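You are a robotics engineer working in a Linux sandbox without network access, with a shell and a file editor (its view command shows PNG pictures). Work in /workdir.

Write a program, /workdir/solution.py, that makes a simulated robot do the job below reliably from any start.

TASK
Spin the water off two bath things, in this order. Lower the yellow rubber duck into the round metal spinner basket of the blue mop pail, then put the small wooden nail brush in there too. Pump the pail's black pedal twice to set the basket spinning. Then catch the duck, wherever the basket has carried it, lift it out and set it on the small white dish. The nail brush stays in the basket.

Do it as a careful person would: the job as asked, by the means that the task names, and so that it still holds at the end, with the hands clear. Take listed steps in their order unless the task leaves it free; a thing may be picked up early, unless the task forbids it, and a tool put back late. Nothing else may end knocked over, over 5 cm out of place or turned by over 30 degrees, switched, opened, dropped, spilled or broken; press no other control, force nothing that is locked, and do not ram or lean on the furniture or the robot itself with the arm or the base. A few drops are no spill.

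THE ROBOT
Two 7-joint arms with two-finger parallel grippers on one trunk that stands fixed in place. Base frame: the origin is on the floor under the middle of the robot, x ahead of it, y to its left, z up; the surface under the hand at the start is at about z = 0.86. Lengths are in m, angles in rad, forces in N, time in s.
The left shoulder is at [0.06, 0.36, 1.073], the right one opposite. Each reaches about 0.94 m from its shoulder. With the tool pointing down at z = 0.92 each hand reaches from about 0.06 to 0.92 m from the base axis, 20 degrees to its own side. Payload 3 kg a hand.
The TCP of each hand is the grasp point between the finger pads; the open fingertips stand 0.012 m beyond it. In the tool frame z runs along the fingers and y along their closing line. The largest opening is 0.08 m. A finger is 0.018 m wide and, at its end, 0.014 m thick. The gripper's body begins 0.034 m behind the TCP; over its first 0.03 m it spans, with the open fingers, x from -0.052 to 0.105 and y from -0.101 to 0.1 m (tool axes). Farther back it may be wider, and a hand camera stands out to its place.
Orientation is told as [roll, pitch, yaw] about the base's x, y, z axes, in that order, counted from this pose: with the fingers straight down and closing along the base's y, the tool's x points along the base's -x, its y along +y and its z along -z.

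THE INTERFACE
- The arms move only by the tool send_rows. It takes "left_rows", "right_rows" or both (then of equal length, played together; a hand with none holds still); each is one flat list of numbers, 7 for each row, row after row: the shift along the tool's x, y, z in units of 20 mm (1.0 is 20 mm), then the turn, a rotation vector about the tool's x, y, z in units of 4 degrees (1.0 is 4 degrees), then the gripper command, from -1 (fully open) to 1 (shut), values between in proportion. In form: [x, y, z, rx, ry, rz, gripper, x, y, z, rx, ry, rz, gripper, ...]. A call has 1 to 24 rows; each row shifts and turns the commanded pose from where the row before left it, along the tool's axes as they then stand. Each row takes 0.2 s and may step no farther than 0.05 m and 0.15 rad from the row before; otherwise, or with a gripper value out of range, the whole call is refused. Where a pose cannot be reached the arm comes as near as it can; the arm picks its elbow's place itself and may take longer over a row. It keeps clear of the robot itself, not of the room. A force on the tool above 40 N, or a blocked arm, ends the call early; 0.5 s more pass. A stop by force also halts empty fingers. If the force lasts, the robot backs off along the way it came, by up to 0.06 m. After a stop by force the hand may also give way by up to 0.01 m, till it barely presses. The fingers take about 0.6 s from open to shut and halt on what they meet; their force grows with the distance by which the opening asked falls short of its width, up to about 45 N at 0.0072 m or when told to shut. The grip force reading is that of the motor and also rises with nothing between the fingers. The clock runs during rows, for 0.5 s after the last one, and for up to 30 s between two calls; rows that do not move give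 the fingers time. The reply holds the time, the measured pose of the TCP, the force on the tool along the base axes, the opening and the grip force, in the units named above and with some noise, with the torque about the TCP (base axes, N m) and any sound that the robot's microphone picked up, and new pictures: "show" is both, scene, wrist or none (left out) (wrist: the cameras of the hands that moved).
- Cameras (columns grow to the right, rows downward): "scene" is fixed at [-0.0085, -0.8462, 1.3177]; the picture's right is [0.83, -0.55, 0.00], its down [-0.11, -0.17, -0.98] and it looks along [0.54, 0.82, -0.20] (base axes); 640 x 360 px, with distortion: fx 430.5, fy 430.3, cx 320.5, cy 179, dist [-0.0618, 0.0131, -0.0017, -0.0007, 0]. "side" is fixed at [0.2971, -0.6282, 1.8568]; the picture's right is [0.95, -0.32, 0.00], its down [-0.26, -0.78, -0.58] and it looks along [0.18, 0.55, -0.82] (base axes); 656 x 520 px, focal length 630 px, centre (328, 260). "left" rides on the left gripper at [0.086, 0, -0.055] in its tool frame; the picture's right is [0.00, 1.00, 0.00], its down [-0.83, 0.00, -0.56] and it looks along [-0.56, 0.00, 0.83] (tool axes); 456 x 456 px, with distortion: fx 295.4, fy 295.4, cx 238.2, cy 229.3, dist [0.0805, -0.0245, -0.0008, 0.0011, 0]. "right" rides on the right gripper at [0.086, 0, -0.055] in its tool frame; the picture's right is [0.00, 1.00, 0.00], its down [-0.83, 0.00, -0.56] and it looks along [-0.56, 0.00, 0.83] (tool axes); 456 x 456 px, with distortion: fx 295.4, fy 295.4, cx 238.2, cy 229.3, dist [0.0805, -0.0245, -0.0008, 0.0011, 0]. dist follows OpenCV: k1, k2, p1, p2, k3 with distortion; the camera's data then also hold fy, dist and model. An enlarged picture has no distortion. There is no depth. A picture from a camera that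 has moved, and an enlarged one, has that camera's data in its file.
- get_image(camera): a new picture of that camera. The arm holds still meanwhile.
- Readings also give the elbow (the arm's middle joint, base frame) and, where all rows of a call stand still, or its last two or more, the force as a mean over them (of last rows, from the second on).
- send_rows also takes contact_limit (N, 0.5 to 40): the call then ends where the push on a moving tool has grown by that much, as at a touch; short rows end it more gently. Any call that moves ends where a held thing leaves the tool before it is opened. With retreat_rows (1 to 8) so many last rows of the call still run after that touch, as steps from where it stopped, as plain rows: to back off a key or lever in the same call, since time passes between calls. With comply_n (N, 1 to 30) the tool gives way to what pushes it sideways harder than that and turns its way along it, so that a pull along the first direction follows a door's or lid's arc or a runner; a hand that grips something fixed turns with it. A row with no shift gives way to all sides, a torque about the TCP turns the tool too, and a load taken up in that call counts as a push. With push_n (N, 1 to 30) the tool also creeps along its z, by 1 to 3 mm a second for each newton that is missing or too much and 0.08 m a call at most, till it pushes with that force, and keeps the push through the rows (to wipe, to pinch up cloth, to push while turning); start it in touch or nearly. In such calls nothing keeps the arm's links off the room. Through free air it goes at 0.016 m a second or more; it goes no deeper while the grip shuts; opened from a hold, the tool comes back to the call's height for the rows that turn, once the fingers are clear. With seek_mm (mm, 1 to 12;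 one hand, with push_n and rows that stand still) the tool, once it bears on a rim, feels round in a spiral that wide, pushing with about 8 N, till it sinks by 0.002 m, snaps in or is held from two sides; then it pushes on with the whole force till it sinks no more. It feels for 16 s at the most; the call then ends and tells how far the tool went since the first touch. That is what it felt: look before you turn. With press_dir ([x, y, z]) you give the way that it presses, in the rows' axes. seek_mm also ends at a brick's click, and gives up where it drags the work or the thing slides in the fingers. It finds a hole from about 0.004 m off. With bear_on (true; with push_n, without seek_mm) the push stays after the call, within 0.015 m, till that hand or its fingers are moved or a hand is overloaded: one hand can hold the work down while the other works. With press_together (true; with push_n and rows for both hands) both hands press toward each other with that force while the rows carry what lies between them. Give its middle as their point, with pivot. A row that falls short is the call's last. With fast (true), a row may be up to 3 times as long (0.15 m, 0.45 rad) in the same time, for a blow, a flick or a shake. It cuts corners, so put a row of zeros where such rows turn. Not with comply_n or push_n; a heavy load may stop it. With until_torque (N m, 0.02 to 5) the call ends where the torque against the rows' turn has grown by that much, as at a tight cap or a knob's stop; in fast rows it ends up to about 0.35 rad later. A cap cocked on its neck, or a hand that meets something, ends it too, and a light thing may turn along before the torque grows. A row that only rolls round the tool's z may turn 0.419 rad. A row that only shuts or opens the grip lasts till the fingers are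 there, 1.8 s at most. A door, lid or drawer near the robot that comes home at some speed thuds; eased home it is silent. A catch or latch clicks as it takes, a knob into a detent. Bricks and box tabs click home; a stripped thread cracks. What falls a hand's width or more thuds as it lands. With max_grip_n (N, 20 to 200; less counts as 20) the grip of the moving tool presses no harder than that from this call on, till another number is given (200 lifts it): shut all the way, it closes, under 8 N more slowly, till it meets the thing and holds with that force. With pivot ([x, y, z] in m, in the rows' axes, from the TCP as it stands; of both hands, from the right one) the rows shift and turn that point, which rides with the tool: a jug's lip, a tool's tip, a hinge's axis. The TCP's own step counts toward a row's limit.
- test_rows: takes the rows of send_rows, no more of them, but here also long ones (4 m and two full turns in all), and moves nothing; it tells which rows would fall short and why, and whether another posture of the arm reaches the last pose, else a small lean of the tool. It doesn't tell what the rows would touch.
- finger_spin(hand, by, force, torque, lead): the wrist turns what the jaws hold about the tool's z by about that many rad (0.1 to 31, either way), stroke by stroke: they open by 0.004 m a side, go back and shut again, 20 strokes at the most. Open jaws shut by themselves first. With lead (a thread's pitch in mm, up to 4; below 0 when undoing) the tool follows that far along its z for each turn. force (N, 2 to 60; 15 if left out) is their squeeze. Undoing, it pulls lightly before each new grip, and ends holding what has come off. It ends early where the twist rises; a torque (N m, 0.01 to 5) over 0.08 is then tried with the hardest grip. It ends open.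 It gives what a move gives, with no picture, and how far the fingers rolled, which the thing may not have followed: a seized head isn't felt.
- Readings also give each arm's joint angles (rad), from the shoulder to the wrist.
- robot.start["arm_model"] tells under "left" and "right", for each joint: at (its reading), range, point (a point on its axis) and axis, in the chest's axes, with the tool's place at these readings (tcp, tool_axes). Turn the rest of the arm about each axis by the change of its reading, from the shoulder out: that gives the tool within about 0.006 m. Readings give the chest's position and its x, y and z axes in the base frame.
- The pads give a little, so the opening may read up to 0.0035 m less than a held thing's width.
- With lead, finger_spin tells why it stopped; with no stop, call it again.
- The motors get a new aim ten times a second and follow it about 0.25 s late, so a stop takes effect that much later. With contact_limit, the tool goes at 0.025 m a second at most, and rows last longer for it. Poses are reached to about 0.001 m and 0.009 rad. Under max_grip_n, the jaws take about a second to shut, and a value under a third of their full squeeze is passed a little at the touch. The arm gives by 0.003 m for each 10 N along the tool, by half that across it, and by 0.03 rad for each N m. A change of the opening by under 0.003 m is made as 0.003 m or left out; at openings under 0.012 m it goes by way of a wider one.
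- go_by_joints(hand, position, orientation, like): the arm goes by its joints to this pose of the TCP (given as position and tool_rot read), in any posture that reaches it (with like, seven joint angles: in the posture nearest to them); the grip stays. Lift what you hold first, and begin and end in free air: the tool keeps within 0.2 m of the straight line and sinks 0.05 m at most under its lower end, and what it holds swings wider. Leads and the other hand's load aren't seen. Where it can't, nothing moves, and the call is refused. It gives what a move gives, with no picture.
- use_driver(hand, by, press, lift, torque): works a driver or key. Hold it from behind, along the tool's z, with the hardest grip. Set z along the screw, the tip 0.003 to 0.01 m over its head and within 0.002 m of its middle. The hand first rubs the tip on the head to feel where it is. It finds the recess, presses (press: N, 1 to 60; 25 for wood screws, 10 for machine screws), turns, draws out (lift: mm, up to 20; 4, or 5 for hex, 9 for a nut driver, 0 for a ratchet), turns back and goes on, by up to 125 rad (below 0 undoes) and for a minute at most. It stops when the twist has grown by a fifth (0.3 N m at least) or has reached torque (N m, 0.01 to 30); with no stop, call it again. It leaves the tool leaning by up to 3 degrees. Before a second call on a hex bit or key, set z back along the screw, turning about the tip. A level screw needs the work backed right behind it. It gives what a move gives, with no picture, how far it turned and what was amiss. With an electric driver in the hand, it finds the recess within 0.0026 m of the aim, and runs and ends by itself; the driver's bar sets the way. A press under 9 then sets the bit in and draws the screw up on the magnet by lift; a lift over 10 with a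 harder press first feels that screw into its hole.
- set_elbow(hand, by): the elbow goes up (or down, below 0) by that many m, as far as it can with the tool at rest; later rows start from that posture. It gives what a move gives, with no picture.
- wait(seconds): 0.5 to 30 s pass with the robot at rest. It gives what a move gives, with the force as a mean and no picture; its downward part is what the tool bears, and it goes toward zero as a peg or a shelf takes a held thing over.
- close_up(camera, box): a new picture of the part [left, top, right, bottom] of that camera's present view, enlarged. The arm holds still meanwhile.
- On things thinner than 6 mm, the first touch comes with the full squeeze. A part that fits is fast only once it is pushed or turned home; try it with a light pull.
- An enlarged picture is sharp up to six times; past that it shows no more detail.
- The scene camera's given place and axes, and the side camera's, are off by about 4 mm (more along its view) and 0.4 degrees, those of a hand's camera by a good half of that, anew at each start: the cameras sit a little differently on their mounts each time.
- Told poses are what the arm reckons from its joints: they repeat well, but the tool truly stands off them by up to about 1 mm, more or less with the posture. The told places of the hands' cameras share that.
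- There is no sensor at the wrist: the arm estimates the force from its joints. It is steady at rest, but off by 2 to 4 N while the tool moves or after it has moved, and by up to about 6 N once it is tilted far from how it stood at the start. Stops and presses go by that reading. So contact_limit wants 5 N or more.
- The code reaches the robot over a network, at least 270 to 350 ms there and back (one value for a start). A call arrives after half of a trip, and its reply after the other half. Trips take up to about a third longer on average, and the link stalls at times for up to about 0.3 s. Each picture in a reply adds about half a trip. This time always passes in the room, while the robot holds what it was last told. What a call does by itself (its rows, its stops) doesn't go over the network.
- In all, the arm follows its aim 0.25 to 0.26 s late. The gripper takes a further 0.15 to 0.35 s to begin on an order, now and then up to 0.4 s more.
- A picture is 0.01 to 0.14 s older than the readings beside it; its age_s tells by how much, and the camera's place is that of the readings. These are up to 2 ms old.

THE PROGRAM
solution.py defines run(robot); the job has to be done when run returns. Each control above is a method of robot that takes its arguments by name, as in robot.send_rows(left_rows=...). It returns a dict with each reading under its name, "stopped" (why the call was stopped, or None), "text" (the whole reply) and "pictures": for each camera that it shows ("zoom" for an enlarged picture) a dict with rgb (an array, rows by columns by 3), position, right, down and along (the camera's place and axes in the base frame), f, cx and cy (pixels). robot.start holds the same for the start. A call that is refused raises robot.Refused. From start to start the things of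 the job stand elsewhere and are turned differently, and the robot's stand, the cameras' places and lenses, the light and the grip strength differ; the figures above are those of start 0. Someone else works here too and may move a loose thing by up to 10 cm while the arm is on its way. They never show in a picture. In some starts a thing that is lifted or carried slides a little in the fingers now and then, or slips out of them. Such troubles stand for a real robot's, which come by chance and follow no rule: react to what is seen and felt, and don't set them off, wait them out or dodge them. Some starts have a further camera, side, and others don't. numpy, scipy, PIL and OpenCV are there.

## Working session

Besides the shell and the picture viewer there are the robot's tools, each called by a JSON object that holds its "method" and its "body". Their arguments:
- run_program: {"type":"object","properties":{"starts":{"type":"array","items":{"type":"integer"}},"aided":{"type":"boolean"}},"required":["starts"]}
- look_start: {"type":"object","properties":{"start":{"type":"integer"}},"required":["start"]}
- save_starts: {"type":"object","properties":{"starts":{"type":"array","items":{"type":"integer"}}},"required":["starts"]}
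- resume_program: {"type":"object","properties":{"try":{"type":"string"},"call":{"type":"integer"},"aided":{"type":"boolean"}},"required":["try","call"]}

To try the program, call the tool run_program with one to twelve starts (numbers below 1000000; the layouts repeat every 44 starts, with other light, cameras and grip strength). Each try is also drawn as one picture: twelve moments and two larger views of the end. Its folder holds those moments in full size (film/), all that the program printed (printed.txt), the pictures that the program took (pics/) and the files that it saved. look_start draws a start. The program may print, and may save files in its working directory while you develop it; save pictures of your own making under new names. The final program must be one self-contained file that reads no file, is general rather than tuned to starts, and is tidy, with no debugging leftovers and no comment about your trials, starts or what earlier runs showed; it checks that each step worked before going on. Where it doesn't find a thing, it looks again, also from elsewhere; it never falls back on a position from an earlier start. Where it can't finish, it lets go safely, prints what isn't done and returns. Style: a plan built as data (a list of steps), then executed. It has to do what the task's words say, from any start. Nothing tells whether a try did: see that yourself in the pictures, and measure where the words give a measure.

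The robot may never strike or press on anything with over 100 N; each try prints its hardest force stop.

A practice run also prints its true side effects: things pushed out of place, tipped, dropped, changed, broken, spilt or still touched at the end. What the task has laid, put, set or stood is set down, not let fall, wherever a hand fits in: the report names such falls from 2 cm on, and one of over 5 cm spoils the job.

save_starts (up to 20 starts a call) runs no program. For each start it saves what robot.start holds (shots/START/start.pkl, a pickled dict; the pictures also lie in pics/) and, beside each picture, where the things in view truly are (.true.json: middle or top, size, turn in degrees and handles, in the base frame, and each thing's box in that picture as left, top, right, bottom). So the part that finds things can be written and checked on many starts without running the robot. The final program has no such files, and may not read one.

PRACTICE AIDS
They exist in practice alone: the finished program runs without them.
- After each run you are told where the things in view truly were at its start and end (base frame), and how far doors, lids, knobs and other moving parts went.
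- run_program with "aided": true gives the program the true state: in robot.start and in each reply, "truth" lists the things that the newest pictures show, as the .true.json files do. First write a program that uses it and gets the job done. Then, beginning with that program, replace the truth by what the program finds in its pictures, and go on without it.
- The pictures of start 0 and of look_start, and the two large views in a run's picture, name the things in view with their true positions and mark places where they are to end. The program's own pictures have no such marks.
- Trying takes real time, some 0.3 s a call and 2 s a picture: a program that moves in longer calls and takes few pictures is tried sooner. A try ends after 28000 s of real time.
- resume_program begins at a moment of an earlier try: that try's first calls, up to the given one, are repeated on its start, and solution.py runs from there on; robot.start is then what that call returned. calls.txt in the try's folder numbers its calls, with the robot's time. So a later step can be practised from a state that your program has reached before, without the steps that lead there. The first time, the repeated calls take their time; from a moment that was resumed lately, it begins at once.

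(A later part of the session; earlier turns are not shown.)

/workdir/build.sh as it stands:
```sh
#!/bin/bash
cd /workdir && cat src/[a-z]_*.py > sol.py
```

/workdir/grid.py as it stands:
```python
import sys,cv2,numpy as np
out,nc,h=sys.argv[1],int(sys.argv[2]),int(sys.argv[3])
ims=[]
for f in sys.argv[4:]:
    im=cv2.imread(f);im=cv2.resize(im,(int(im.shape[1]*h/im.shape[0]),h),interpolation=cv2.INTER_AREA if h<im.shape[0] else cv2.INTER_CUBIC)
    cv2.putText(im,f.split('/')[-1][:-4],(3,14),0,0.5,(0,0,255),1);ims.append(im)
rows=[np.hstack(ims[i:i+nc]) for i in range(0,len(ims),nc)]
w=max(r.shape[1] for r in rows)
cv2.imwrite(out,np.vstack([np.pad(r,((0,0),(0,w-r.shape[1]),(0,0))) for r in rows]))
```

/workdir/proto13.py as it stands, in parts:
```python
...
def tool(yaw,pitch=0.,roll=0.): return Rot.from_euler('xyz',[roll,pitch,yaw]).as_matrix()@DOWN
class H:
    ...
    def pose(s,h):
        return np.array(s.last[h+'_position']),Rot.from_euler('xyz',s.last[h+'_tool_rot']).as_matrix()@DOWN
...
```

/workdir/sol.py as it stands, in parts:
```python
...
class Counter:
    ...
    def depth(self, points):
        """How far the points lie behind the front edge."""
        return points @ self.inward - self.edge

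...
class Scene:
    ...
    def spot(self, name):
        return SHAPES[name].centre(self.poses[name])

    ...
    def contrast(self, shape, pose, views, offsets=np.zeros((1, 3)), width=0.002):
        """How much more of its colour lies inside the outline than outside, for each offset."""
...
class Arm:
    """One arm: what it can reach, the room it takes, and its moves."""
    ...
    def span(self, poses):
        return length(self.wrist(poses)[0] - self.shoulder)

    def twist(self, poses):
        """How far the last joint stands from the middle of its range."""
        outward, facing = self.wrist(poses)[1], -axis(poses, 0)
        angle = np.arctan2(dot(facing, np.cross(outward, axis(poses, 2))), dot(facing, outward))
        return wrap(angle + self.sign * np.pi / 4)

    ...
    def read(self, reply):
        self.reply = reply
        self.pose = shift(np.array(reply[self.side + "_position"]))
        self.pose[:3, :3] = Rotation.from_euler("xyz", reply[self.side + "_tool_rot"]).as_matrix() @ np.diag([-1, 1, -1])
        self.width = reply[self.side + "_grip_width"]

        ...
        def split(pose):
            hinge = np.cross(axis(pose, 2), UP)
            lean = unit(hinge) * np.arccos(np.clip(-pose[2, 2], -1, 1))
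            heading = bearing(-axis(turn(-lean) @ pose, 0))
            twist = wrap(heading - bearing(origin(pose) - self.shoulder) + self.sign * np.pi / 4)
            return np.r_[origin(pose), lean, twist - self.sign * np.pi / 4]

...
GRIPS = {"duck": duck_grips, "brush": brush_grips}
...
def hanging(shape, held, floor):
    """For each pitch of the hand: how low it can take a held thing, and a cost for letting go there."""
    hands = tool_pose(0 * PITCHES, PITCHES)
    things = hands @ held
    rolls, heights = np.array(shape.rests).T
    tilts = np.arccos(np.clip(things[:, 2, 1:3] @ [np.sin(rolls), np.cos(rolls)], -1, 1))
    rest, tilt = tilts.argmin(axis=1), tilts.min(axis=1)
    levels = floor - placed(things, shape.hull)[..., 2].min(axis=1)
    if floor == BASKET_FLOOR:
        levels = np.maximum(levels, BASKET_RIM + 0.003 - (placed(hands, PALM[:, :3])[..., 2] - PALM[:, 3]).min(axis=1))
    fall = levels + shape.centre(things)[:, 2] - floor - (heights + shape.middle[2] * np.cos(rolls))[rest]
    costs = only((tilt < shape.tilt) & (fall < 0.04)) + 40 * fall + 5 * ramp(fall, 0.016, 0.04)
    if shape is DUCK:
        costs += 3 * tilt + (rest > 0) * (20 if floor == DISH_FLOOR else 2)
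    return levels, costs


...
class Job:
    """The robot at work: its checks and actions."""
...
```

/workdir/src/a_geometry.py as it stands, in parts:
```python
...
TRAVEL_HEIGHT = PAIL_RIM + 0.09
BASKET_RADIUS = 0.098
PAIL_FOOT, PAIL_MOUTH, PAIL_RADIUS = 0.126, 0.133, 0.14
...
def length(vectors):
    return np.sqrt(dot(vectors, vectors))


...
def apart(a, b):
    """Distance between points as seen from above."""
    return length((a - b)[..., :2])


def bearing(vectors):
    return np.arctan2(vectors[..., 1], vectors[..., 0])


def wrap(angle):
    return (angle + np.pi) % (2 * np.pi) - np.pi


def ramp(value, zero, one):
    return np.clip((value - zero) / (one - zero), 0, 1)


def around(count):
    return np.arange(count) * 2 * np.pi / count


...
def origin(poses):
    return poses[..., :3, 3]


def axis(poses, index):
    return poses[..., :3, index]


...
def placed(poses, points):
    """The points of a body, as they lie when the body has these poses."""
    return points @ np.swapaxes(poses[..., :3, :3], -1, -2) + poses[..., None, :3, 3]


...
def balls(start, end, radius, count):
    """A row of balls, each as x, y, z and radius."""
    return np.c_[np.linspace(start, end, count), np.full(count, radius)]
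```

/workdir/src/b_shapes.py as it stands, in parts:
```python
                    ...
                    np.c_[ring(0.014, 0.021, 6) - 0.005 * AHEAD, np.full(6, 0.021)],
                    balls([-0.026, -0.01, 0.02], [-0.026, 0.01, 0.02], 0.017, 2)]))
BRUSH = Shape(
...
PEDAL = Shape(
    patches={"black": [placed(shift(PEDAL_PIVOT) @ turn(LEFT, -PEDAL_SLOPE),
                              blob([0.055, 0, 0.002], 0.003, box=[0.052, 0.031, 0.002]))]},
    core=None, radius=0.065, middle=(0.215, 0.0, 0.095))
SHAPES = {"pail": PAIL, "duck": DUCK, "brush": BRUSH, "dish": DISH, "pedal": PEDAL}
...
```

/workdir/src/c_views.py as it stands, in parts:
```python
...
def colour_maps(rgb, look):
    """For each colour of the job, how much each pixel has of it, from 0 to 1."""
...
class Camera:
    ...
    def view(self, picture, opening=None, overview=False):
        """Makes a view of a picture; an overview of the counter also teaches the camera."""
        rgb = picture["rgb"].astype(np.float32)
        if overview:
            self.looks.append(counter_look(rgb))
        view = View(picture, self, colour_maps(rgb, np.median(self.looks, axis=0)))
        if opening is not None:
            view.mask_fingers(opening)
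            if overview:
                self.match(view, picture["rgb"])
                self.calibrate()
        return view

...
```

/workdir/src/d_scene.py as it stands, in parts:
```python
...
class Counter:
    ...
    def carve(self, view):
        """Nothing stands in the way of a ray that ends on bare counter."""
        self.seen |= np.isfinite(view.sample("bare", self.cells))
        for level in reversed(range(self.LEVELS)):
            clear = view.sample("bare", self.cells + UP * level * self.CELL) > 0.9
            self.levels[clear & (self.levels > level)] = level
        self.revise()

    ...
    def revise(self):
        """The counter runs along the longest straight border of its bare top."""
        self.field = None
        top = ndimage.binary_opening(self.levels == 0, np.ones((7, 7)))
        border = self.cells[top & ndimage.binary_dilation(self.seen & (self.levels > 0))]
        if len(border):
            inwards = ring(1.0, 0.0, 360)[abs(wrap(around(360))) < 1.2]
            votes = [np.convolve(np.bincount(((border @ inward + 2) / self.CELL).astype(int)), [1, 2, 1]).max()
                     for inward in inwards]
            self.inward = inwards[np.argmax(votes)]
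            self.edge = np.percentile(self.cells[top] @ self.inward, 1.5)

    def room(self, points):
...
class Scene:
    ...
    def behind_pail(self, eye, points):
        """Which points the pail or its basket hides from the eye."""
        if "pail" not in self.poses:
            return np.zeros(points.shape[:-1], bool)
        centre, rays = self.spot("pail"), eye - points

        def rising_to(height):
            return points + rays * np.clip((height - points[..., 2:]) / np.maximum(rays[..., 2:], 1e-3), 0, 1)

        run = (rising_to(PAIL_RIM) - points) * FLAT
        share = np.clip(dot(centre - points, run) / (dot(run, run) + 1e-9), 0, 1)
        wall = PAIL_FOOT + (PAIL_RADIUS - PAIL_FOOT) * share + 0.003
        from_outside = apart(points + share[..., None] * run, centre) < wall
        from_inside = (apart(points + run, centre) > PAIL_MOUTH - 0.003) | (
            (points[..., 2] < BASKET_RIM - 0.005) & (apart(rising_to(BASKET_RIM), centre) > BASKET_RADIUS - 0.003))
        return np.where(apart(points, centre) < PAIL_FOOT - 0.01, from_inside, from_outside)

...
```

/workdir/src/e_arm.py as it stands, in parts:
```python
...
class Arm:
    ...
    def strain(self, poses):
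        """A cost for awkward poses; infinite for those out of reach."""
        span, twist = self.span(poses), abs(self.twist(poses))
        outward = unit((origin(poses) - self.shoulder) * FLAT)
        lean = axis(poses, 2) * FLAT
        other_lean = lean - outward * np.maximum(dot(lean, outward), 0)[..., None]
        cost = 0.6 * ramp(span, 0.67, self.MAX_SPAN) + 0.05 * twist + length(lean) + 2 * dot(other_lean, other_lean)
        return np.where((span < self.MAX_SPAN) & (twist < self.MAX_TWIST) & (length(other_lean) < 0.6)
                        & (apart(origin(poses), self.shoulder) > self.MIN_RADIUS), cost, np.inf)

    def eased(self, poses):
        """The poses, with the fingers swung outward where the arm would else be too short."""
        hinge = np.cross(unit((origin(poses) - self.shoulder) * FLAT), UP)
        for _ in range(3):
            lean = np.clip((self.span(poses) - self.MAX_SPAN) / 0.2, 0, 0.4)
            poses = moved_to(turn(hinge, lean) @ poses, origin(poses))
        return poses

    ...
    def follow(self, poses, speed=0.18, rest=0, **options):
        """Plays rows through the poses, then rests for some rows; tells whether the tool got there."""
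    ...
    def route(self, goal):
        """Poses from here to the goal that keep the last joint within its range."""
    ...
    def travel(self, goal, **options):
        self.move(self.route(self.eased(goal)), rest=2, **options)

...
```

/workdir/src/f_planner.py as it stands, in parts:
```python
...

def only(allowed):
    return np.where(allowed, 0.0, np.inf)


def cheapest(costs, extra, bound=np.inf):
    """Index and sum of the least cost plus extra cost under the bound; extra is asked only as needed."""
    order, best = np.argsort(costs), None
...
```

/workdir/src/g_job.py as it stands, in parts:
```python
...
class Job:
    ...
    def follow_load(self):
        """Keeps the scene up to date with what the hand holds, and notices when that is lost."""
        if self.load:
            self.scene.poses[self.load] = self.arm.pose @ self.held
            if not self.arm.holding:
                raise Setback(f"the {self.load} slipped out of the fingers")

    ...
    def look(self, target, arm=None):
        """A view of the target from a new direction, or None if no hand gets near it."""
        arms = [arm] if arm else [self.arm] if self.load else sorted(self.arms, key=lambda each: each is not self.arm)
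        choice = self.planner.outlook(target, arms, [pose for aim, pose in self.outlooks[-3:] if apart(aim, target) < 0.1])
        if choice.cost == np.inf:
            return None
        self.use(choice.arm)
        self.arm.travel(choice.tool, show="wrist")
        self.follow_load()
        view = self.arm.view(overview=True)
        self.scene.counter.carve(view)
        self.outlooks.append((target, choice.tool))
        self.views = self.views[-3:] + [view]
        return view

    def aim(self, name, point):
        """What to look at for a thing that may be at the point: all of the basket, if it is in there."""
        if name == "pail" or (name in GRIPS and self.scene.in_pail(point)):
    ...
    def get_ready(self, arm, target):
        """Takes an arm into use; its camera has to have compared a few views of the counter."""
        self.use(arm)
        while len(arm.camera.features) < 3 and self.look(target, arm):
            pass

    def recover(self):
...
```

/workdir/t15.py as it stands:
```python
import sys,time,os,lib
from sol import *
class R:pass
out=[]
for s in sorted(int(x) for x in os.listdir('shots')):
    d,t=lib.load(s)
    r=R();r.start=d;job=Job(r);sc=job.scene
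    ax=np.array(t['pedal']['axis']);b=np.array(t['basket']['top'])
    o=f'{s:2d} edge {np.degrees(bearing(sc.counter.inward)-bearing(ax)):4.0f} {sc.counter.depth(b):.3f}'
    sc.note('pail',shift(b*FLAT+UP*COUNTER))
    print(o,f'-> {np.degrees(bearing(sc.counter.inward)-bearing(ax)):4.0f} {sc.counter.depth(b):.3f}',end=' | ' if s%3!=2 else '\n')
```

```bash
cd /workdir && python3 - <<'E'
p='src/f_planner.py';s=open(p).read()
s=s.replace("40 * fall + 1.5 * ramp(fall, 0.016, 0.024)","40 * fall + 5 * ramp(fall, 0.016, 0.04)")
open(p,'w').write(s)
p='src/b_shapes.py';s=open(p).read()
s=s.replace("balls([-0.028, -0.01, 0.02], [-0.028, 0.01, 0.02], 0.017, 2)","balls([-0.026, -0.01, 0.02], [-0.026, 0.01, 0.02], 0.017, 2)")
open(p,'w').write(s)
p='src/a_geometry.py';s=open(p).read()
s=s.replace("BASKET_RADIUS = 0.097","BASKET_RADIUS = 0.098")
open(p,'w').write(s)
E
cat > dbg.py <<'E'


# ======== debug tail
import time as _time, functools as _ft
_T={'t':0.0,'truth':{},'calls':0}
_NAMES={'duck':('rubber duck','yaw'),'brush':('nail brush','yaw'),'dish':('tablet dish','yaw'),'pail':('mop spinner basket','top'),'pedal':('mop pail pedal','pivot'),'spin':('mop spinner basket','now')}
def _p(*a): print('%6.1f #%d'%(_T['t'],_T['calls']),*a)
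def _take(rep):
    if 't' in rep:_T['t']=rep['t']
    tr=rep.get('truth')
    if tr:
        tr=tr['things'] if isinstance(tr,dict) else tr
        for k,(n,f) in _NAMES.items():
            for x in tr:
                if x['name']==n and f in x:_T['truth'][k]=x
def _err(shape,pose):
    if pose is None:return 'none'
    name=[k for k,v in SHAPES.items() if v is shape][0]
    o=origin(pose);yaw=np.degrees(bearing(axis(pose,0)))
    s='%s (%.3f %.3f %.3f) yaw %.0f up %.2f'%(name,*o,yaw,pose[2,2])
    x=_T['truth'].get(name)
    if x:
        if name=='pedal':s+=' ERR yaw %.1f'%np.degrees(wrap(np.radians(yaw)-bearing(np.array(x['axis']))+np.pi/2))
        else:
            c=np.array(x['top' if name=='pail' else 'centre'])
            me=placed(pose,np.array([[0,0,0.0375 if name=='duck' else 0]]))[0]
            s+=' ERR %.1f %.1f'%tuple((me-c)[:2]*1e3)
            if name in GRIPS:
                m=360 if name=='duck' else 180
                s+=' %.1f yaw %.0f tilt %s'%((me-c)[2]*1e3,(yaw-x['yaw']+m/2)%m-m/2,x['tilt'])
    return s
def _wrap(cls,name,after):
    f=getattr(cls,name)
    @_ft.wraps(f)
    def g(self,*a,**k):
        t0=_time.process_time();r=f(self,*a,**k);after(self,a,k,r,_time.process_time()-t0);return r
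    setattr(cls,name,g)
def _desc(c):
    if c is None or c.arm is None:return 'None'
    a=c.arm
    return '%s c%.1f (%.3f %.3f %.3f) head %.0f lean %.2f span %.2f tw %.1f op %.3f'%(a.side,c.cost,*origin(c.tool),np.degrees(bearing(-axis(c.tool,0))),np.arccos(min(1,-c.tool[2,2])),a.span(c.tool),a.twist(c.tool),c.opening)
_wrap(Scene,'search',lambda s,a,k,r,dt:_p(' search %.2f'%r.score,_err(SHAPES[a[0]],r.pose),'%d views %.1fs'%(len(a[1]),dt)))
_wrap(Scene,'track',lambda s,a,k,r,dt:_p(' track %.2f'%r.score,_err(SHAPES[a[0]],r.pose)))
_wrap(Scene,'track_in_hand',lambda s,a,k,r,dt:_p(' in hand %.2f'%r.score,_err(SHAPES[a[0]],r.pose),'held',origin(np.linalg.inv(a[1])@r.pose).round(4)))
_wrap(Scene,'search_pedal',lambda s,a,k,r,dt:_p(' pedal %.2f'%r.score,_err(PEDAL,r.pose)))
_wrap(Scene,'note',lambda s,a,k,r,dt:_p('NOTE',_err(SHAPES[a[0]],a[1]),'score %.2f'%s.contrast(SHAPES[a[0]],a[1],_T['job'].views[-2:])[0],'edge %.0f %.3f'%(np.degrees(bearing(s.counter.inward)),s.counter.depth(s.spot('pail')))))
_wrap(Planner,'outlook',lambda s,a,k,r,dt:_p(' look',a[0].round(2),_desc(r)))
_wrap(Planner,'next_move',lambda s,a,k,r,dt:_p('MOVE',a,_desc(r[0]),'aside',r[1],'held',origin(r[0].held).round(3),'%.1fs'%dt))
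_wrap(Planner,'pedal_press',lambda s,a,k,r,dt:_p('PRESS',_desc(r)))
_wrap(Job,'choose_setting',lambda s,a,k,r,dt:_p(' setting',_desc(r),'aside',s.aside,'thing',(origin(r.thing)-s.scene.spot(a[0])).round(3)))
_wrap(Job,'lower',lambda s,a,k,r,dt:_p(' lower to %.3f left %.4f'%(a[1],r)))
_wrap(Arm,'set_fingers',lambda s,a,k,r,dt:_p(' fingers',a,s.width,s.reply[s.side+'_grip_force']))
class _Robot:
    def __init__(s,r):s._r=r;s.start=r.start;s.Refused=r.Refused;_take(r.start)
    def __getattr__(s,n):
        f=getattr(s._r,n)
        def g(**k):
            _T['calls']+=1;r=f(**k);_take(r)
            if r.get('stopped'):_p('  STOP',r['stopped'][:110])
            for l in r['text'].split('\n'):
                if l and not l.startswith(('taken','stops so','t:','left_','right_','chest','left joints allow','right joints allow','stopped')):_p('  TEXT',l[:200])
            return r
        return g
_follow=Arm.follow
def _f(self,poses,**k):
    r=_follow(self,poses,**k)
    if len(poses):
        e=np.linalg.inv(poses[-1])@self.pose;a=Rotation.from_matrix(e[:3,:3]).magnitude()
        if length(origin(e))>0.003 or a>0.02:_p('  off',self.side,((origin(self.pose)-origin(poses[-1]))*1e3).round(1),'%.3f'%a,'span %.3f tw %.2f'%(self.span(poses[-1]),self.twist(poses[-1])),self.reply[self.side+'_joint angles'],self.reply[self.side+'_contact_force'])
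    return r
Arm.follow=_f
_init=Job.__init__
def _i(self,robot):_T['job']=self;_init(self,robot)
Job.__init__=_i
_run=run
def run(robot):
    _run(_Robot(robot))
    _p('END cpu %.0f'%_time.process_time(),'spin',_T['truth'].get('spin',{}).get('now'))
E
cat > mk.sh <<'E'
#!/bin/bash
cd /workdir && ./build.sh && cat sol.py dbg.py > solution.py && python3 -c "import solution"
E
chmod +x mk.sh && ./mk.sh
```

```text
(no output)
```

{"method": "run_program", "body": {"starts": [0], "aided": true}}

```text
start 0: the program crashed; ended at 0 s after 0 calls; force stops 0; side effects: none; picture: runs/016_start0/film.png
truly, at the start (base frame, m): rubber duck middle [0.445, 0.009, 0.898], turned 42.0 degrees; mop spinner basket top [0.53, -0.2, 0.978], turned 1.0 degrees; nail brush middle [0.465, 0.137, 0.877], turned -25.0 degrees; mop pail pedal middle [0.53, -0.417, 0.956], turned to -0.0 degrees (shut 0.0, open 42.0); tablet dish middle [0.58, 0.383, 0.867], turned -99.0 degrees; mop spinner basket middle [0.53, -0.2, 1.001], turned to 1.3 degrees (shut 0.0, open 360.0)
truly, at the end (base frame, m): rubber duck middle [0.445, 0.009, 0.898], turned 42.0 degrees; mop spinner basket top [0.53, -0.2, 0.978], turned 1.0 degrees; nail brush middle [0.465, 0.137, 0.877], turned -25.0 degrees; mop pail pedal middle [0.53, -0.417, 0.956], turned to -0.0 degrees (shut 0.0, open 42.0); tablet dish middle [0.58, 0.383, 0.867], turned -99.0 degrees; mop spinner basket middle [0.53, -0.2, 1.001], turned to 1.3 degrees (shut 0.0, open 360.0)
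truly, parts that move: mop pail pedal turns from 0 (shut) to 42 (open) degrees: -0 at the start, -0 to -0 on the way, -0 at the end; mop spinner basket turns from 0 (shut) to 360 (open) degrees: 1.3 at the start, 1.3 to 1.3 on the way, 1.3 at the end
   0.0 #0  search 0.51 pail (0.530 -0.200 0.860) yaw -1 up 1.00 ERR 0.2 0.2 4 views 0.3s
Traceback (most recent call last):
  File "solution.py", line 1467, in run
    _run(_Robot(robot))
    ~~~~^^^^^^^^^^^^^^^
  File "solution.py", line 1380, in run
    perform(job, step)
    ~~~~~~~^^^^^^^^^^^
  File "solution.py", line 1369, in perform
    step.action(job, *step.arguments)
    ~~~~~~~~~~~^^^^^^^^^^^^^^^^^^^^^^
  File "solution.py", line 1322, in survey
    self.find(name)
    ~~~~~~~~~^^^^^^
  File "solution.py", line 1136, in find
    first = self.look(self.aim(name, place))
  File "solution.py", line 1094, in look
    choice = self.planner.outlook(target, arms, [pose for aim, pose in self.outlooks[-3:] if apart(aim, target) < 0.1])
  File "solution.py", line 1426, in g
    t0=_time.process_time();r=f(self,*a,**k);after(self,a,k,r,_time.process_time()-t0);return r
                              ~^^^^^^^^^^^^^
  File "solution.py", line 918, in outlook
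    costs += 3 * self.scene.behind_pail(eyes[:, None], target + ring(0.06, 0.0, 12)).mean(axis=1)
                 ~~~~~~~~~~~~~~~~~~~~~~~~~~~~~~~~~~~~~~~~~~~~~~~~~~~~~~~~~~~~~~~~~~~~~~~~^^^^^^^^
numpy.exceptions.AxisError: axis 1 is out of bounds for array of dimension 1
```

```bash
cd /workdir && sed -i 's/return np.zeros(points.shape\[:-1\], bool)/return np.zeros((eye - points).shape[:-1], bool)/' src/d_scene.py && ./mk.sh
```

```text
(no output)
```

{"method": "run_program", "body": {"starts": [0], "aided": true}}

```text
start 0: the program ran to its end; ended at 50 s after 18 calls; force stops 0; side effects: none; picture: runs/017_start0/film.png
truly, at the start (base frame, m): rubber duck middle [0.445, 0.009, 0.898], turned 42.0 degrees; mop spinner basket top [0.53, -0.2, 0.978], turned 1.0 degrees; nail brush middle [0.465, 0.137, 0.877], turned -25.0 degrees; mop pail pedal middle [0.53, -0.417, 0.956], turned to -0.0 degrees (shut 0.0, open 42.0); tablet dish middle [0.58, 0.383, 0.867], turned -99.0 degrees; mop spinner basket middle [0.53, -0.2, 1.001], turned to 1.3 degrees (shut 0.0, open 360.0)
truly, at the end (base frame, m): rubber duck middle [0.445, 0.009, 0.898], turned 42.0 degrees; mop spinner basket top [0.53, -0.2, 0.978], turned 1.0 degrees; nail brush middle [0.465, 0.137, 0.877], turned -25.0 degrees; mop pail pedal middle [0.53, -0.417, 0.956], turned to -0.0 degrees (shut 0.0, open 42.0); tablet dish middle [0.58, 0.383, 0.867], turned -99.0 degrees; cleaning tablet middle [0.48, 0.54, 0.863], turned -90.0 degrees; water jug middle [0.555, 0.77, 0.93], turned 180.0 degrees
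truly, parts that move: mop pail pedal turns from 0 (shut) to 42 (open) degrees: -0 at the start, -0 to -0 on the way, -0 at the end; mop spinner basket turns from 0 (shut) to 360 (open) degrees: 1.3 at the start, 1.3 to 1.3 on the way, 1.3 at the end; brush washer switch slides from 0 (shut) to 14 (open) mm: 0 at the start, 0 to 0 on the way, 0 at the end
sh (-0.074 -0.388 0.860) yaw 0 up 1.00 ERR -654.2 -771.0 6 views 0.3s
  30.6 #11  look [-0.07 -0.39  0.88] left c0.3 (-0.080 -0.367 1.190) head 105 lean 0.27 span 0.67 tw -1.9 op 0.080
  32.2 #12   TEXT left hand out of reach, approached as far as the arm can: row 1 (row 1: the arm would meet the other arm; short by 0.028 m and 0.07 rad)
  32.2 #12   off left [186.1  51.4   0.5] 0.473 span 0.673 tw -1.91 [0.766, 0.4, 0.951, 1.45, -0.438, 1.297, -2.244] [0.1, 0.1, -2.7]
find the things: the left arm fell short; trying again
  32.2 #12  search 0.31 dish (-0.074 -0.388 0.860) yaw 0 up 1.00 ERR -654.2 -771.0 6 views 0.3s
  32.2 #12  look [-0.07 -0.39  0.88] left c0.3 (-0.080 -0.367 1.190) head 105 lean 0.27 span 0.67 tw -1.9 op 0.080
  33.8 #13   TEXT left hand out of reach, approached as far as the arm can: row 1 (row 1: the arm would meet the other arm; short by 0.028 m and 0.07 rad)
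  33.8 #13   off left [186.1  51.4   0.5] 0.473 span 0.673 tw -1.91 [0.766, 0.4, 0.951, 1.45, -0.438, 1.297, -2.244] [0.0, 0.1, -2.7]
find the things: the left arm fell short; trying again
  33.8 #13  search 0.31 dish (-0.074 -0.388 0.860) yaw 0 up 1.00 ERR -654.2 -771.0 6 views 0.3s
  33.8 #13  look [-0.07 -0.39  0.88] left c0.3 (-0.080 -0.367 1.190) head 105 lean 0.27 span 0.67 tw -1.9 op 0.080
  35.6 #14   TEXT left hand out of reach, approached as far as the arm can: row 1 (row 1: the arm would meet the other arm; short by 0.028 m and 0.07 rad)
  35.6 #14   off left [186.1  51.4   0.5] 0.473 span 0.673 tw -1.91 [0.766, 0.4, 0.951, 1.45, -0.438, 1.297, -2.244] [0.2, 0.2, -2.8]
find the things: the left arm fell short; trying again
  35.6 #14  search 0.31 dish (-0.074 -0.388 0.860) yaw 0 up 1.00 ERR -654.2 -771.0 6 views 0.3s
  35.6 #14  look [-0.07 -0.39  0.88] left c0.3 (-0.080 -0.367 1.190) head 105 lean 0.27 span 0.67 tw -1.9 op 0.080
  37.2 #15   TEXT left hand out of reach, approached as far as the arm can: row 1 (row 1: the arm would meet the other arm; short by 0.028 m and 0.07 rad)
  37.2 #15   off left [186.1  51.4   0.5] 0.473 span 0.673 tw -1.91 [0.766, 0.4, 0.951, 1.45, -0.438, 1.297, -2.244] [-0.1, 0.2, -2.8]
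find the things: the left arm fell short; trying again
stopped: too many attempts went wrong
not done: find the things
not done: lower the duck into the basket
not done: put the brush into the basket
not done: pump the pedal twice and let the basket spin
not done: set the duck on the dish
not done: leave the brush in the basket
  50.2 #18 END cpu 6 spin 1.3
```

```bash
cd /workdir && head -40 runs/017_start0/printed.txt | cut -c1-200; ls runs/017_start0/pics; python3 grid.py view/a.png 3 400 $(ls runs/017_start0/pics/*.png | grep -v 000_ | head -6)
```

```text
   0.0 #0  search 0.51 pail (0.530 -0.200 0.860) yaw -1 up 1.00 ERR 0.2 0.2 4 views 0.3s
   0.0 #0  look [ 0.53 -0.2   0.98] left c0.3 (0.504 -0.184 1.190) head -30 lean 0.03 span 0.69 tw 1.1 op 0.080
   8.4 #2  search 0.56 pail (0.529 -0.197 0.860) yaw 0 up 1.00 ERR -1.1 3.0 1 views 0.1s
   8.4 #2  look [ 0.53 -0.2   0.98] left c0.4 (0.527 -0.197 1.190) head -165 lean 0.12 span 0.70 tw -1.2 op 0.080
  14.1 #3 NOTE pail (0.530 -0.199 0.860) yaw -0 up 1.00 ERR -0.4 1.5 score 0.49 edge 0 0.550
  14.1 #3  search 0.31 dish (-0.074 -0.388 0.860) yaw 0 up 1.00 ERR -654.2 -771.0 6 views 0.3s
  14.1 #3  look [-0.07 -0.39  0.88] left c0.4 (-0.080 -0.367 1.190) head 105 lean 0.27 span 0.67 tw -1.9 op 0.080
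  18.9 #4   TEXT left hand out of reach, approached as far as the arm can: row 16 (row 16: the arm would meet the other arm; short by 0.021 m and 0.052 rad)
  18.9 #4   off left [185.8  51.3   0.3] 0.473 span 0.673 tw -1.91 [0.766, 0.4, 0.951, 1.45, -0.438, 1.297, -2.244] [-0.5, 0.2, -3.1]
find the things: the left arm fell short; trying again
  18.9 #4  search 0.31 dish (-0.074 -0.388 0.860) yaw 0 up 1.00 ERR -654.2 -771.0 6 views 0.3s
  18.9 #4  look [-0.07 -0.39  0.88] left c0.3 (-0.080 -0.367 1.190) head 105 lean 0.27 span 0.67 tw -1.9 op 0.080
  20.6 #5   TEXT left hand out of reach, approached as far as the arm can: row 1 (row 1: the arm would meet the other arm; short by 0.028 m and 0.07 rad)
  20.6 #5   off left [186.1  51.4   0.5] 0.473 span 0.673 tw -1.91 [0.766, 0.4, 0.951, 1.45, -0.438, 1.297, -2.244] [-0.1, 0.2, -2.8]
find the things: the left arm fell short; trying again
  20.6 #5  search 0.31 dish (-0.074 -0.388 0.860) yaw 0 up 1.00 ERR -654.2 -771.0 6 views 0.3s
  20.6 #5  look [-0.07 -0.39  0.88] left c0.3 (-0.080 -0.367 1.190) head 105 lean 0.27 span 0.67 tw -1.9 op 0.080
  22.2 #6   TEXT left hand out of reach, approached as far as the arm can: row 1 (row 1: the arm would meet the other arm; short by 0.028 m and 0.07 rad)
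  22.2 #6   off left [186.1  51.4   0.5] 0.473 span 0.673 tw -1.91 [0.766, 0.4, 0.951, 1.45, -0.438, 1.297, -2.244] [0.1, 0.3, -2.9]
find the things: the left arm fell short; trying again
  22.2 #6  search 0.31 dish (-0.074 -0.388 0.860) yaw 0 up 1.00 ERR -654.2 -771.0 6 views 0.3s
  22.2 #6  look [-0.07 -0.39  0.88] left c0.3 (-0.080 -0.367 1.190) head 105 lean 0.27 span 0.67 tw -1.9 op 0.080
  23.9 #7   TEXT left hand out of reach, approached as far as the arm can: row 1 (row 1: the arm would meet the other arm; short by 0.028 m and 0.07 rad)
  23.9 #7   off left [186.1  51.4   0.5] 0.473 span 0.673 tw -1.91 [0.766, 0.4, 0.951, 1.45, -0.438, 1.297, -2.244] [0.2, 0.3, -2.7]
find the things: the left arm fell short; trying again
  23.9 #7  search 0.31 dish (-0.074 -0.388 0.860) yaw 0 up 1.00 ERR -654.2 -771.0 6 views 0.3s
  23.9 #7  look [-0.07 -0.39  0.88] left c0.3 (-0.080 -0.367 1.190) head 105 lean 0.27 span 0.67 tw -1.9 op 0.080
  25.5 #8   TEXT left hand out of reach, approached as far as the arm can: row 1 (row 1: the arm would meet the other arm; short by 0.028 m and 0.07 rad)
  25.5 #8   off left [186.1  51.4   0.5] 0.473 span 0.673 tw -1.91 [0.766, 0.4, 0.951, 1.45, -0.438, 1.297, -2.244] [-0.1, 0.3, -2.9]
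find the things: the left arm fell short; trying again
  25.5 #8  search 0.31 dish (-0.074 -0.388 0.860) yaw 0 up 1.00 ERR -654.2 -771.0 6 views 0.3s
  25.5 #8  look [-0.07 -0.39  0.88] left c0.3 (-0.080 -0.367 1.190) head 105 lean 0.27 span 0.67 tw -1.9 op 0.080
  27.1 #9   TEXT left hand out of reach, approached as far as the arm can: row 1 (row 1: the arm would meet the other arm; short by 0.028 m and 0.07 rad)
  27.1 #9   off left [186.1  51.4   0.5] 0.473 span 0.673 tw -1.91 [0.766, 0.4, 0.951, 1.45, -0.438, 1.297, -2.244] [0.1, 0.2, -2.7]
find the things: the left arm fell short; trying again
  27.1 #9  search 0.31 dish (-0.074 -0.388 0.860) yaw 0 up 1.00 ERR -654.2 -771.0 6 views 0.4s
  27.1 #9  look [-0.07 -0.39  0.88] left c0.3 (-0.080 -0.367 1.190) head 105 lean 0.27 span 0.67 tw -1.9 op 0.080
  28.9 #10   TEXT left hand out of reach, approached as far as the arm can: row 1 (row 1: the arm would meet the other arm; short by 0.028 m and 0.07 rad)
  28.9 #10   off left [186.1  51.4   0.5] 0.473 span 0.673 tw -1.91 [0.766, 0.4, 0.951, 1.45, -0.438, 1.297, -2.244] [-0.1, 0.1, -2.7]
find the things: the left arm fell short; trying again
000_left.json
000_left.png
000_right.json
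000_right.png
000_scene.json
000_scene.png
000_side.json
000_side.png
002_left.json
002_left.png
004_left.json
004_left.png
006_left.json
006_left.png
007_left.json
007_left.png
009_left.json
009_left.png
010_left.json
010_left.png
011_left.json
011_left.png
012_left.json
012_left.png
014_left.json
014_left.png
015_left.json
015_left.png
016_left.json
016_left.png
018_left.json
018_left.png
019_left.json
019_left.png
020_left.json
020_left.png
```

View /workdir/view/a.png

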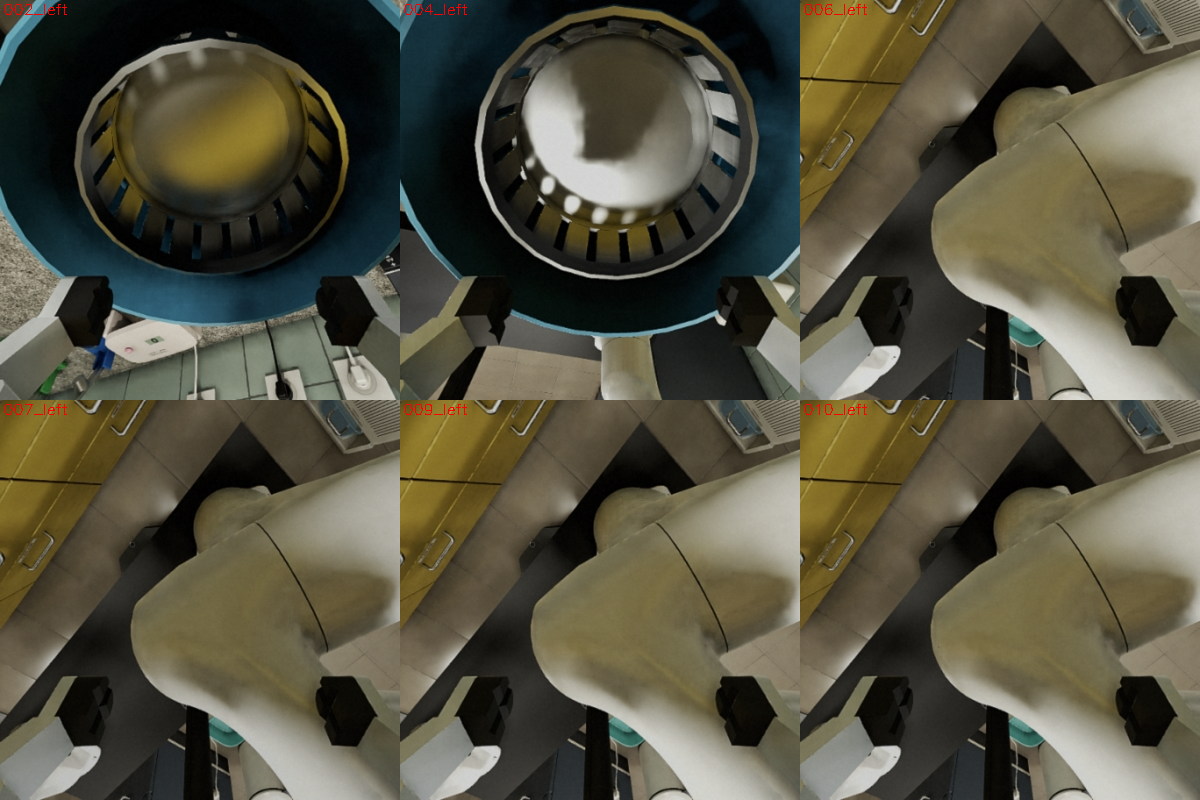

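```bash
cd /workdir && python3 - <<'E'
p='src/c_views.py';s=open(p).read()
s=s.replace("colour_maps(rgb, np.median(self.looks, axis=0))","colour_maps(rgb, max(self.looks, key=lambda look: look[3]))")
open(p,'w').write(s)
p='src/d_scene.py';s=open(p).read()
s=s.replace('''            self.edge = np.percentile(self.cells[top] @ self.inward, 1.5)
''','''            depths = self.cells[self.seen | top] @ self.inward
            order = np.argsort(depths)
            self.edge = depths[order][np.argmin(np.cumsum(top[self.seen | top][order] - 0.1))]
''')
open(p,'w').write(s)
p='src/e_arm.py';s=open(p).read()
s=s.replace('''        return np.where((span < self.MAX_SPAN) & (twist < self.MAX_TWIST) & (length(other_lean) < 0.6)
                        & (apart(origin(poses), self.shoulder) > self.MIN_RADIUS), cost, np.inf)
''','''        swing = self.sign * bearing(outward)
        return cost + only((span < self.MAX_SPAN) & (twist < self.MAX_TWIST) & (length(other_lean) < 0.6)
                           & (apart(origin(poses), self.shoulder) > self.MIN_RADIUS) & (swing > -1.1) & (swing < 1.7))
''')
open(p,'w').write(s)
p='src/f_planner.py';s=open(p).read()
s=s.replace('''def only(allowed):
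    return np.where(allowed, 0.0, np.inf)


''','')
open(p,'w').write(s)
p='src/a_geometry.py';s=open(p).read()
s=s.replace('''def around(count):''','''def only(allowed):
    """A cost that rules out what isn't allowed."""
    return np.where(allowed, 0.0, np.inf)


def around(count):''')
open(p,'w').write(s)
p='src/g_job.py';s=open(p).read()
s=s.replace('''        self.arm.travel(choice.tool, show="wrist")
        self.follow_load()
        view = self.arm.view(overview=True)
        self.scene.counter.carve(view)
        self.outlooks.append((target, choice.tool))
''','''        self.outlooks.append((target, choice.tool))
        self.arm.follow(self.arm.route(choice.tool), rest=2, show="wrist")
        self.follow_load()
        view = self.arm.view(overview=True)
        self.scene.counter.carve(view)
''')
s=s.replace('''        while len(arm.camera.features) < 3 and self.look(target, arm):
            pass
''','''        for _ in range(3):
            if len(arm.camera.matches) < 3:
                self.look(target, arm)
''')
open(p,'w').write(s)
E
./mk.sh; python3 t15.py | cut -c1-130
```

```text
 0 edge    0 0.130 ->    0 0.160 |  1 edge    1 0.127 ->    1 0.161 |  2 edge    1 0.116 ->    1 0.161
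 3 edge    1 0.138 ->    1 0.161 |  4 edge    0 0.140 ->    0 0.160 |  5 edge    0 0.140 ->    0 0.150
 6 edge    0 0.140 ->    0 0.150 |  7 edge   -1 0.100 ->   -1 0.161 |  8 edge    0 0.140 ->    0 0.150
 9 edge    1 0.129 ->    0 0.150 | 10 edge   -7 0.182 ->    0 0.160 | 11 edge    0 0.140 ->    0 0.150
12 edge    1 0.128 ->    1 0.161 | 13 edge    0 0.140 ->    0 0.160 | 14 edge    0 0.130 ->    0 0.160
15 edge    0 0.140 ->    0 0.150 | 16 edge    0 -0.000 ->    0 0.160 | 17 edge   -1 0.149 ->   -1 0.165
18 edge   -0 0.151 ->   -0 0.158 | 19 edge    0 0.140 ->    0 0.150 | 20 edge    0 0.140 ->    0 0.150
21 edge    0 0.080 ->    0 0.160 | 22 edge   -1 0.117 ->   -1 0.161 | 23 edge    0 0.140 ->    0 0.160
24 edge    1 0.111 ->    1 0.161 | 25 edge   -1 0.161 ->   -1 0.165 | 26 edge    0 0.140 ->    0 0.150
27 edge    0 0.130 ->    0 0.160 | 28 edge    1 0.136 ->    1 0.161 | 29 edge   -1 0.143 ->    1 0.166
30 edge    1 0.128 ->    1 0.161 | 31 edge    0 0.150 ->    0 0.150 | 32 edge    0 0.140 ->    0 0.150
33 edge    1 0.128 ->    1 0.161 | 34 edge    0 0.140 ->    0 0.160 | 35 edge  -15 0.281 ->   -1 0.161
36 edge    0 0.130 ->    0 0.160 | 37 edge    3 0.125 ->    0 0.160 | 38 edge   -1 0.131 ->   -1 0.161
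39 edge    1 0.128 ->    0 0.150 | 40 edge   -0 0.143 ->   -0 0.157 | 41 edge    0 0.140 ->    0 0.150
42 edge    0 0.140 ->    0 0.150 | 43 edge   -1 0.133 ->   -1 0.151 | 44 edge    0 0.140 ->    0 0.160
45 edge   -1 0.132 ->   -1 0.161 | 46 edge   -1 0.138 ->    1 0.161 | 47 edge    1 0.138 ->    1 0.151
61 edge   -1 0.145 ->   -1 0.158 | 62 edge   -0 0.136 ->   -1 0.159
```

{"method": "run_program", "body": {"starts": [0], "aided": true}}

```text
start 0: the program ran to its end; ended at 506 s after 118 calls; force stops 0; side effects: none; picture: runs/018_start0/film.png
truly, at the start (base frame, m): rubber duck middle [0.445, 0.009, 0.898], turned 42.0 degrees; mop spinner basket top [0.53, -0.2, 0.978], turned 1.0 degrees; nail brush middle [0.465, 0.137, 0.877], turned -25.0 degrees; mop pail pedal middle [0.53, -0.417, 0.956], turned to -0.0 degrees (shut 0.0, open 42.0); tablet dish middle [0.58, 0.383, 0.867], turned -99.0 degrees; mop spinner basket middle [0.53, -0.2, 1.001], turned to 1.3 degrees (shut 0.0, open 360.0)
truly, at the end (base frame, m): rubber duck middle [0.585, 0.376, 0.902], turned -48.0 degrees; mop spinner basket top [0.529, -0.2, 0.978], turned -100.0 degrees; nail brush middle [0.458, -0.221, 0.995], turned -72.0 degrees; mop pail pedal middle [0.531, -0.417, 0.956], turned to -0.0 degrees (shut 0.0, open 42.0); tablet dish middle [0.58, 0.383, 0.867], turned -99.0 degrees; cleaning tablet middle [0.48, 0.6, 0.863], turned -90.0 degrees; cleaning tablet middle [0.48, 0.54, 0.863], turned -90.0 degrees; water jug middle [0.555, 0.77, 0.93], turned 180.0 degrees
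truly, parts that move: mop pail pedal turns from 0 (shut) to 42 (open) degrees: -0 at the start, -0 to 40.9 on the way, -0 at the end; mop spinner basket turns from 0 (shut) to 360 (open) degrees: 1.3 at the start, 1.3 to 1564 on the way, 1564 at the end; brush washer switch slides from 0 (shut) to 14 (open) mm: 0 at the start, 0 to 0 on the way, 0 at the end; toothbrush button slides from 0 (shut) to 4 (open) mm: -0 at the start, -0 to -0 on the way, -0 at the end; steriliser start button slides from 0 (shut) to 4 (open) mm: -0 at the start, -0 to -0 on the way, -0 at the end; steriliser lid turns from 0 (shut) to 100 (open) degrees: -0 at the start, -0 to -0 on the way, -0 at the end; nail polish drawer slides from 0 (shut) to 370 (open) mm: 0 at the start, 0 to 0 on the way, 0 at the end; charger contact bridge turns from 0 (shut) to 115 (open) degrees: 115 at the start, 115 to 115 on the way, 115 at the end
 dish (0.579 0.378 0.860) yaw -0 up 1.00 ERR -0.9 -4.8
 459.6 #108  search 0.15 dish (0.455 0.323 0.860) yaw 0 up 1.00 ERR -125.2 -59.7 2 views 0.1s
 459.6 #108  look [0.58 0.38 0.88] left c0.5 (0.562 0.365 1.190) head 45 lean 0.12 span 0.54 tw 1.6 op 0.080
 468.6 #110  search 0.53 dish (0.584 0.385 0.860) yaw 0 up 1.00 ERR 3.7 1.9 1 views 0.0s
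 468.6 #110  look [0.58 0.38 0.88] left c0.7 (0.584 0.360 1.190) head 90 lean 0.12 span 0.54 tw 2.4 op 0.080
 471.9 #111 NOTE dish (0.583 0.385 0.860) yaw -0 up 1.00 ERR 3.3 1.7 score 0.52 edge 0 0.147
done: set the duck on the dish
 471.9 #111  look [ 0.53 -0.2   0.98] left c0.4 (0.497 -0.208 1.190) head 15 lean 0.03 span 0.70 tw 2.0 op 0.080
 477.7 #112   off left [-5.1 -0.   5.4] 0.010 span 0.705 tw 1.96 [-1.855, -0.672, 2.464, 0.89, 0.382, 1.665, 1.028] [0.1, -0.3, -2.4]
 477.7 #112  track 0.58 pail (0.530 -0.203 0.860) yaw 0 up 1.00 ERR 1.2 -2.6
 477.7 #112 NOTE pail (0.530 -0.203 0.860) yaw 0 up 1.00 ERR 1.2 -2.6 score 0.58 edge 0 0.150
 477.7 #112  search 0.17 brush (0.441 -0.173 0.996) yaw 118 up 0.00 ERR -16.8 47.6 1.0 yaw 10 tilt 0 1 views 0.5s
 477.7 #112  look [ 0.53 -0.2   0.98] left c0.5 (0.522 -0.173 1.190) head -75 lean 0.03 span 0.69 tw 0.3 op 0.080
 482.9 #113   off left [-4.3 -0.4  4.8] 0.018 span 0.692 tw 0.33 [-1.822, -0.604, 2.382, 1.04, 0.419, 1.597, -0.637] [-1.3, -0.3, -1.5]
 482.9 #113  look [ 0.53 -0.2   0.98] left c0.4 (0.528 -0.203 1.190) head 180 lean 0.12 span 0.70 tw -1.5 op 0.080
 488.0 #114   off left [-4.8  0.1  5.6] 0.017 span 0.703 tw -1.49 [-1.855, -0.667, 2.454, 0.927, 0.319, 1.555, -2.403] [-2.1, -1.4, -3.1]
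 488.0 #114  track 0.39 pail (0.529 -0.203 0.860) yaw 0 up 1.00 ERR 0.4 -2.7
 488.0 #114 NOTE pail (0.529 -0.203 0.860) yaw 0 up 1.00 ERR 0.4 -2.7 score 0.42 edge 0 0.149
 488.0 #114  search 0.26 brush (0.451 -0.224 0.996) yaw 102 up -0.00 ERR -7.5 -2.7 1.0 yaw -6 tilt 0 1 views 0.1s
 488.0 #114  look [ 0.53 -0.2   0.98] left c0.6 (0.528 -0.201 1.190) head 120 lean 0.12 span 0.69 tw -2.5 op 0.080
 491.9 #115   off left [-4.6 -0.3  5. ] 0.016 span 0.693 tw -2.53 [-1.871, -0.602, 2.485, 1.028, 0.398, 1.484, -3.482] [-0.1, 0.2, -1.6]
 491.9 #115 NOTE brush (0.450 -0.222 0.996) yaw 104 up -0.00 ERR -7.6 -1.2 1.0 yaw -4 tilt 0 score 0.36 edge 0 0.159
done: leave the brush in the basket
 506.3 #118   off left [ 1.4  2.2 -1.9] 0.017 span 0.471 tw 0.79 [-2.524, 1.098, 2.402, 2.124, -0.677, 1.89, 0.744] [-1.2, 0.5, -1.7]
done: take the hands away
 506.3 #118 END cpu 56 spin 3499.8
```

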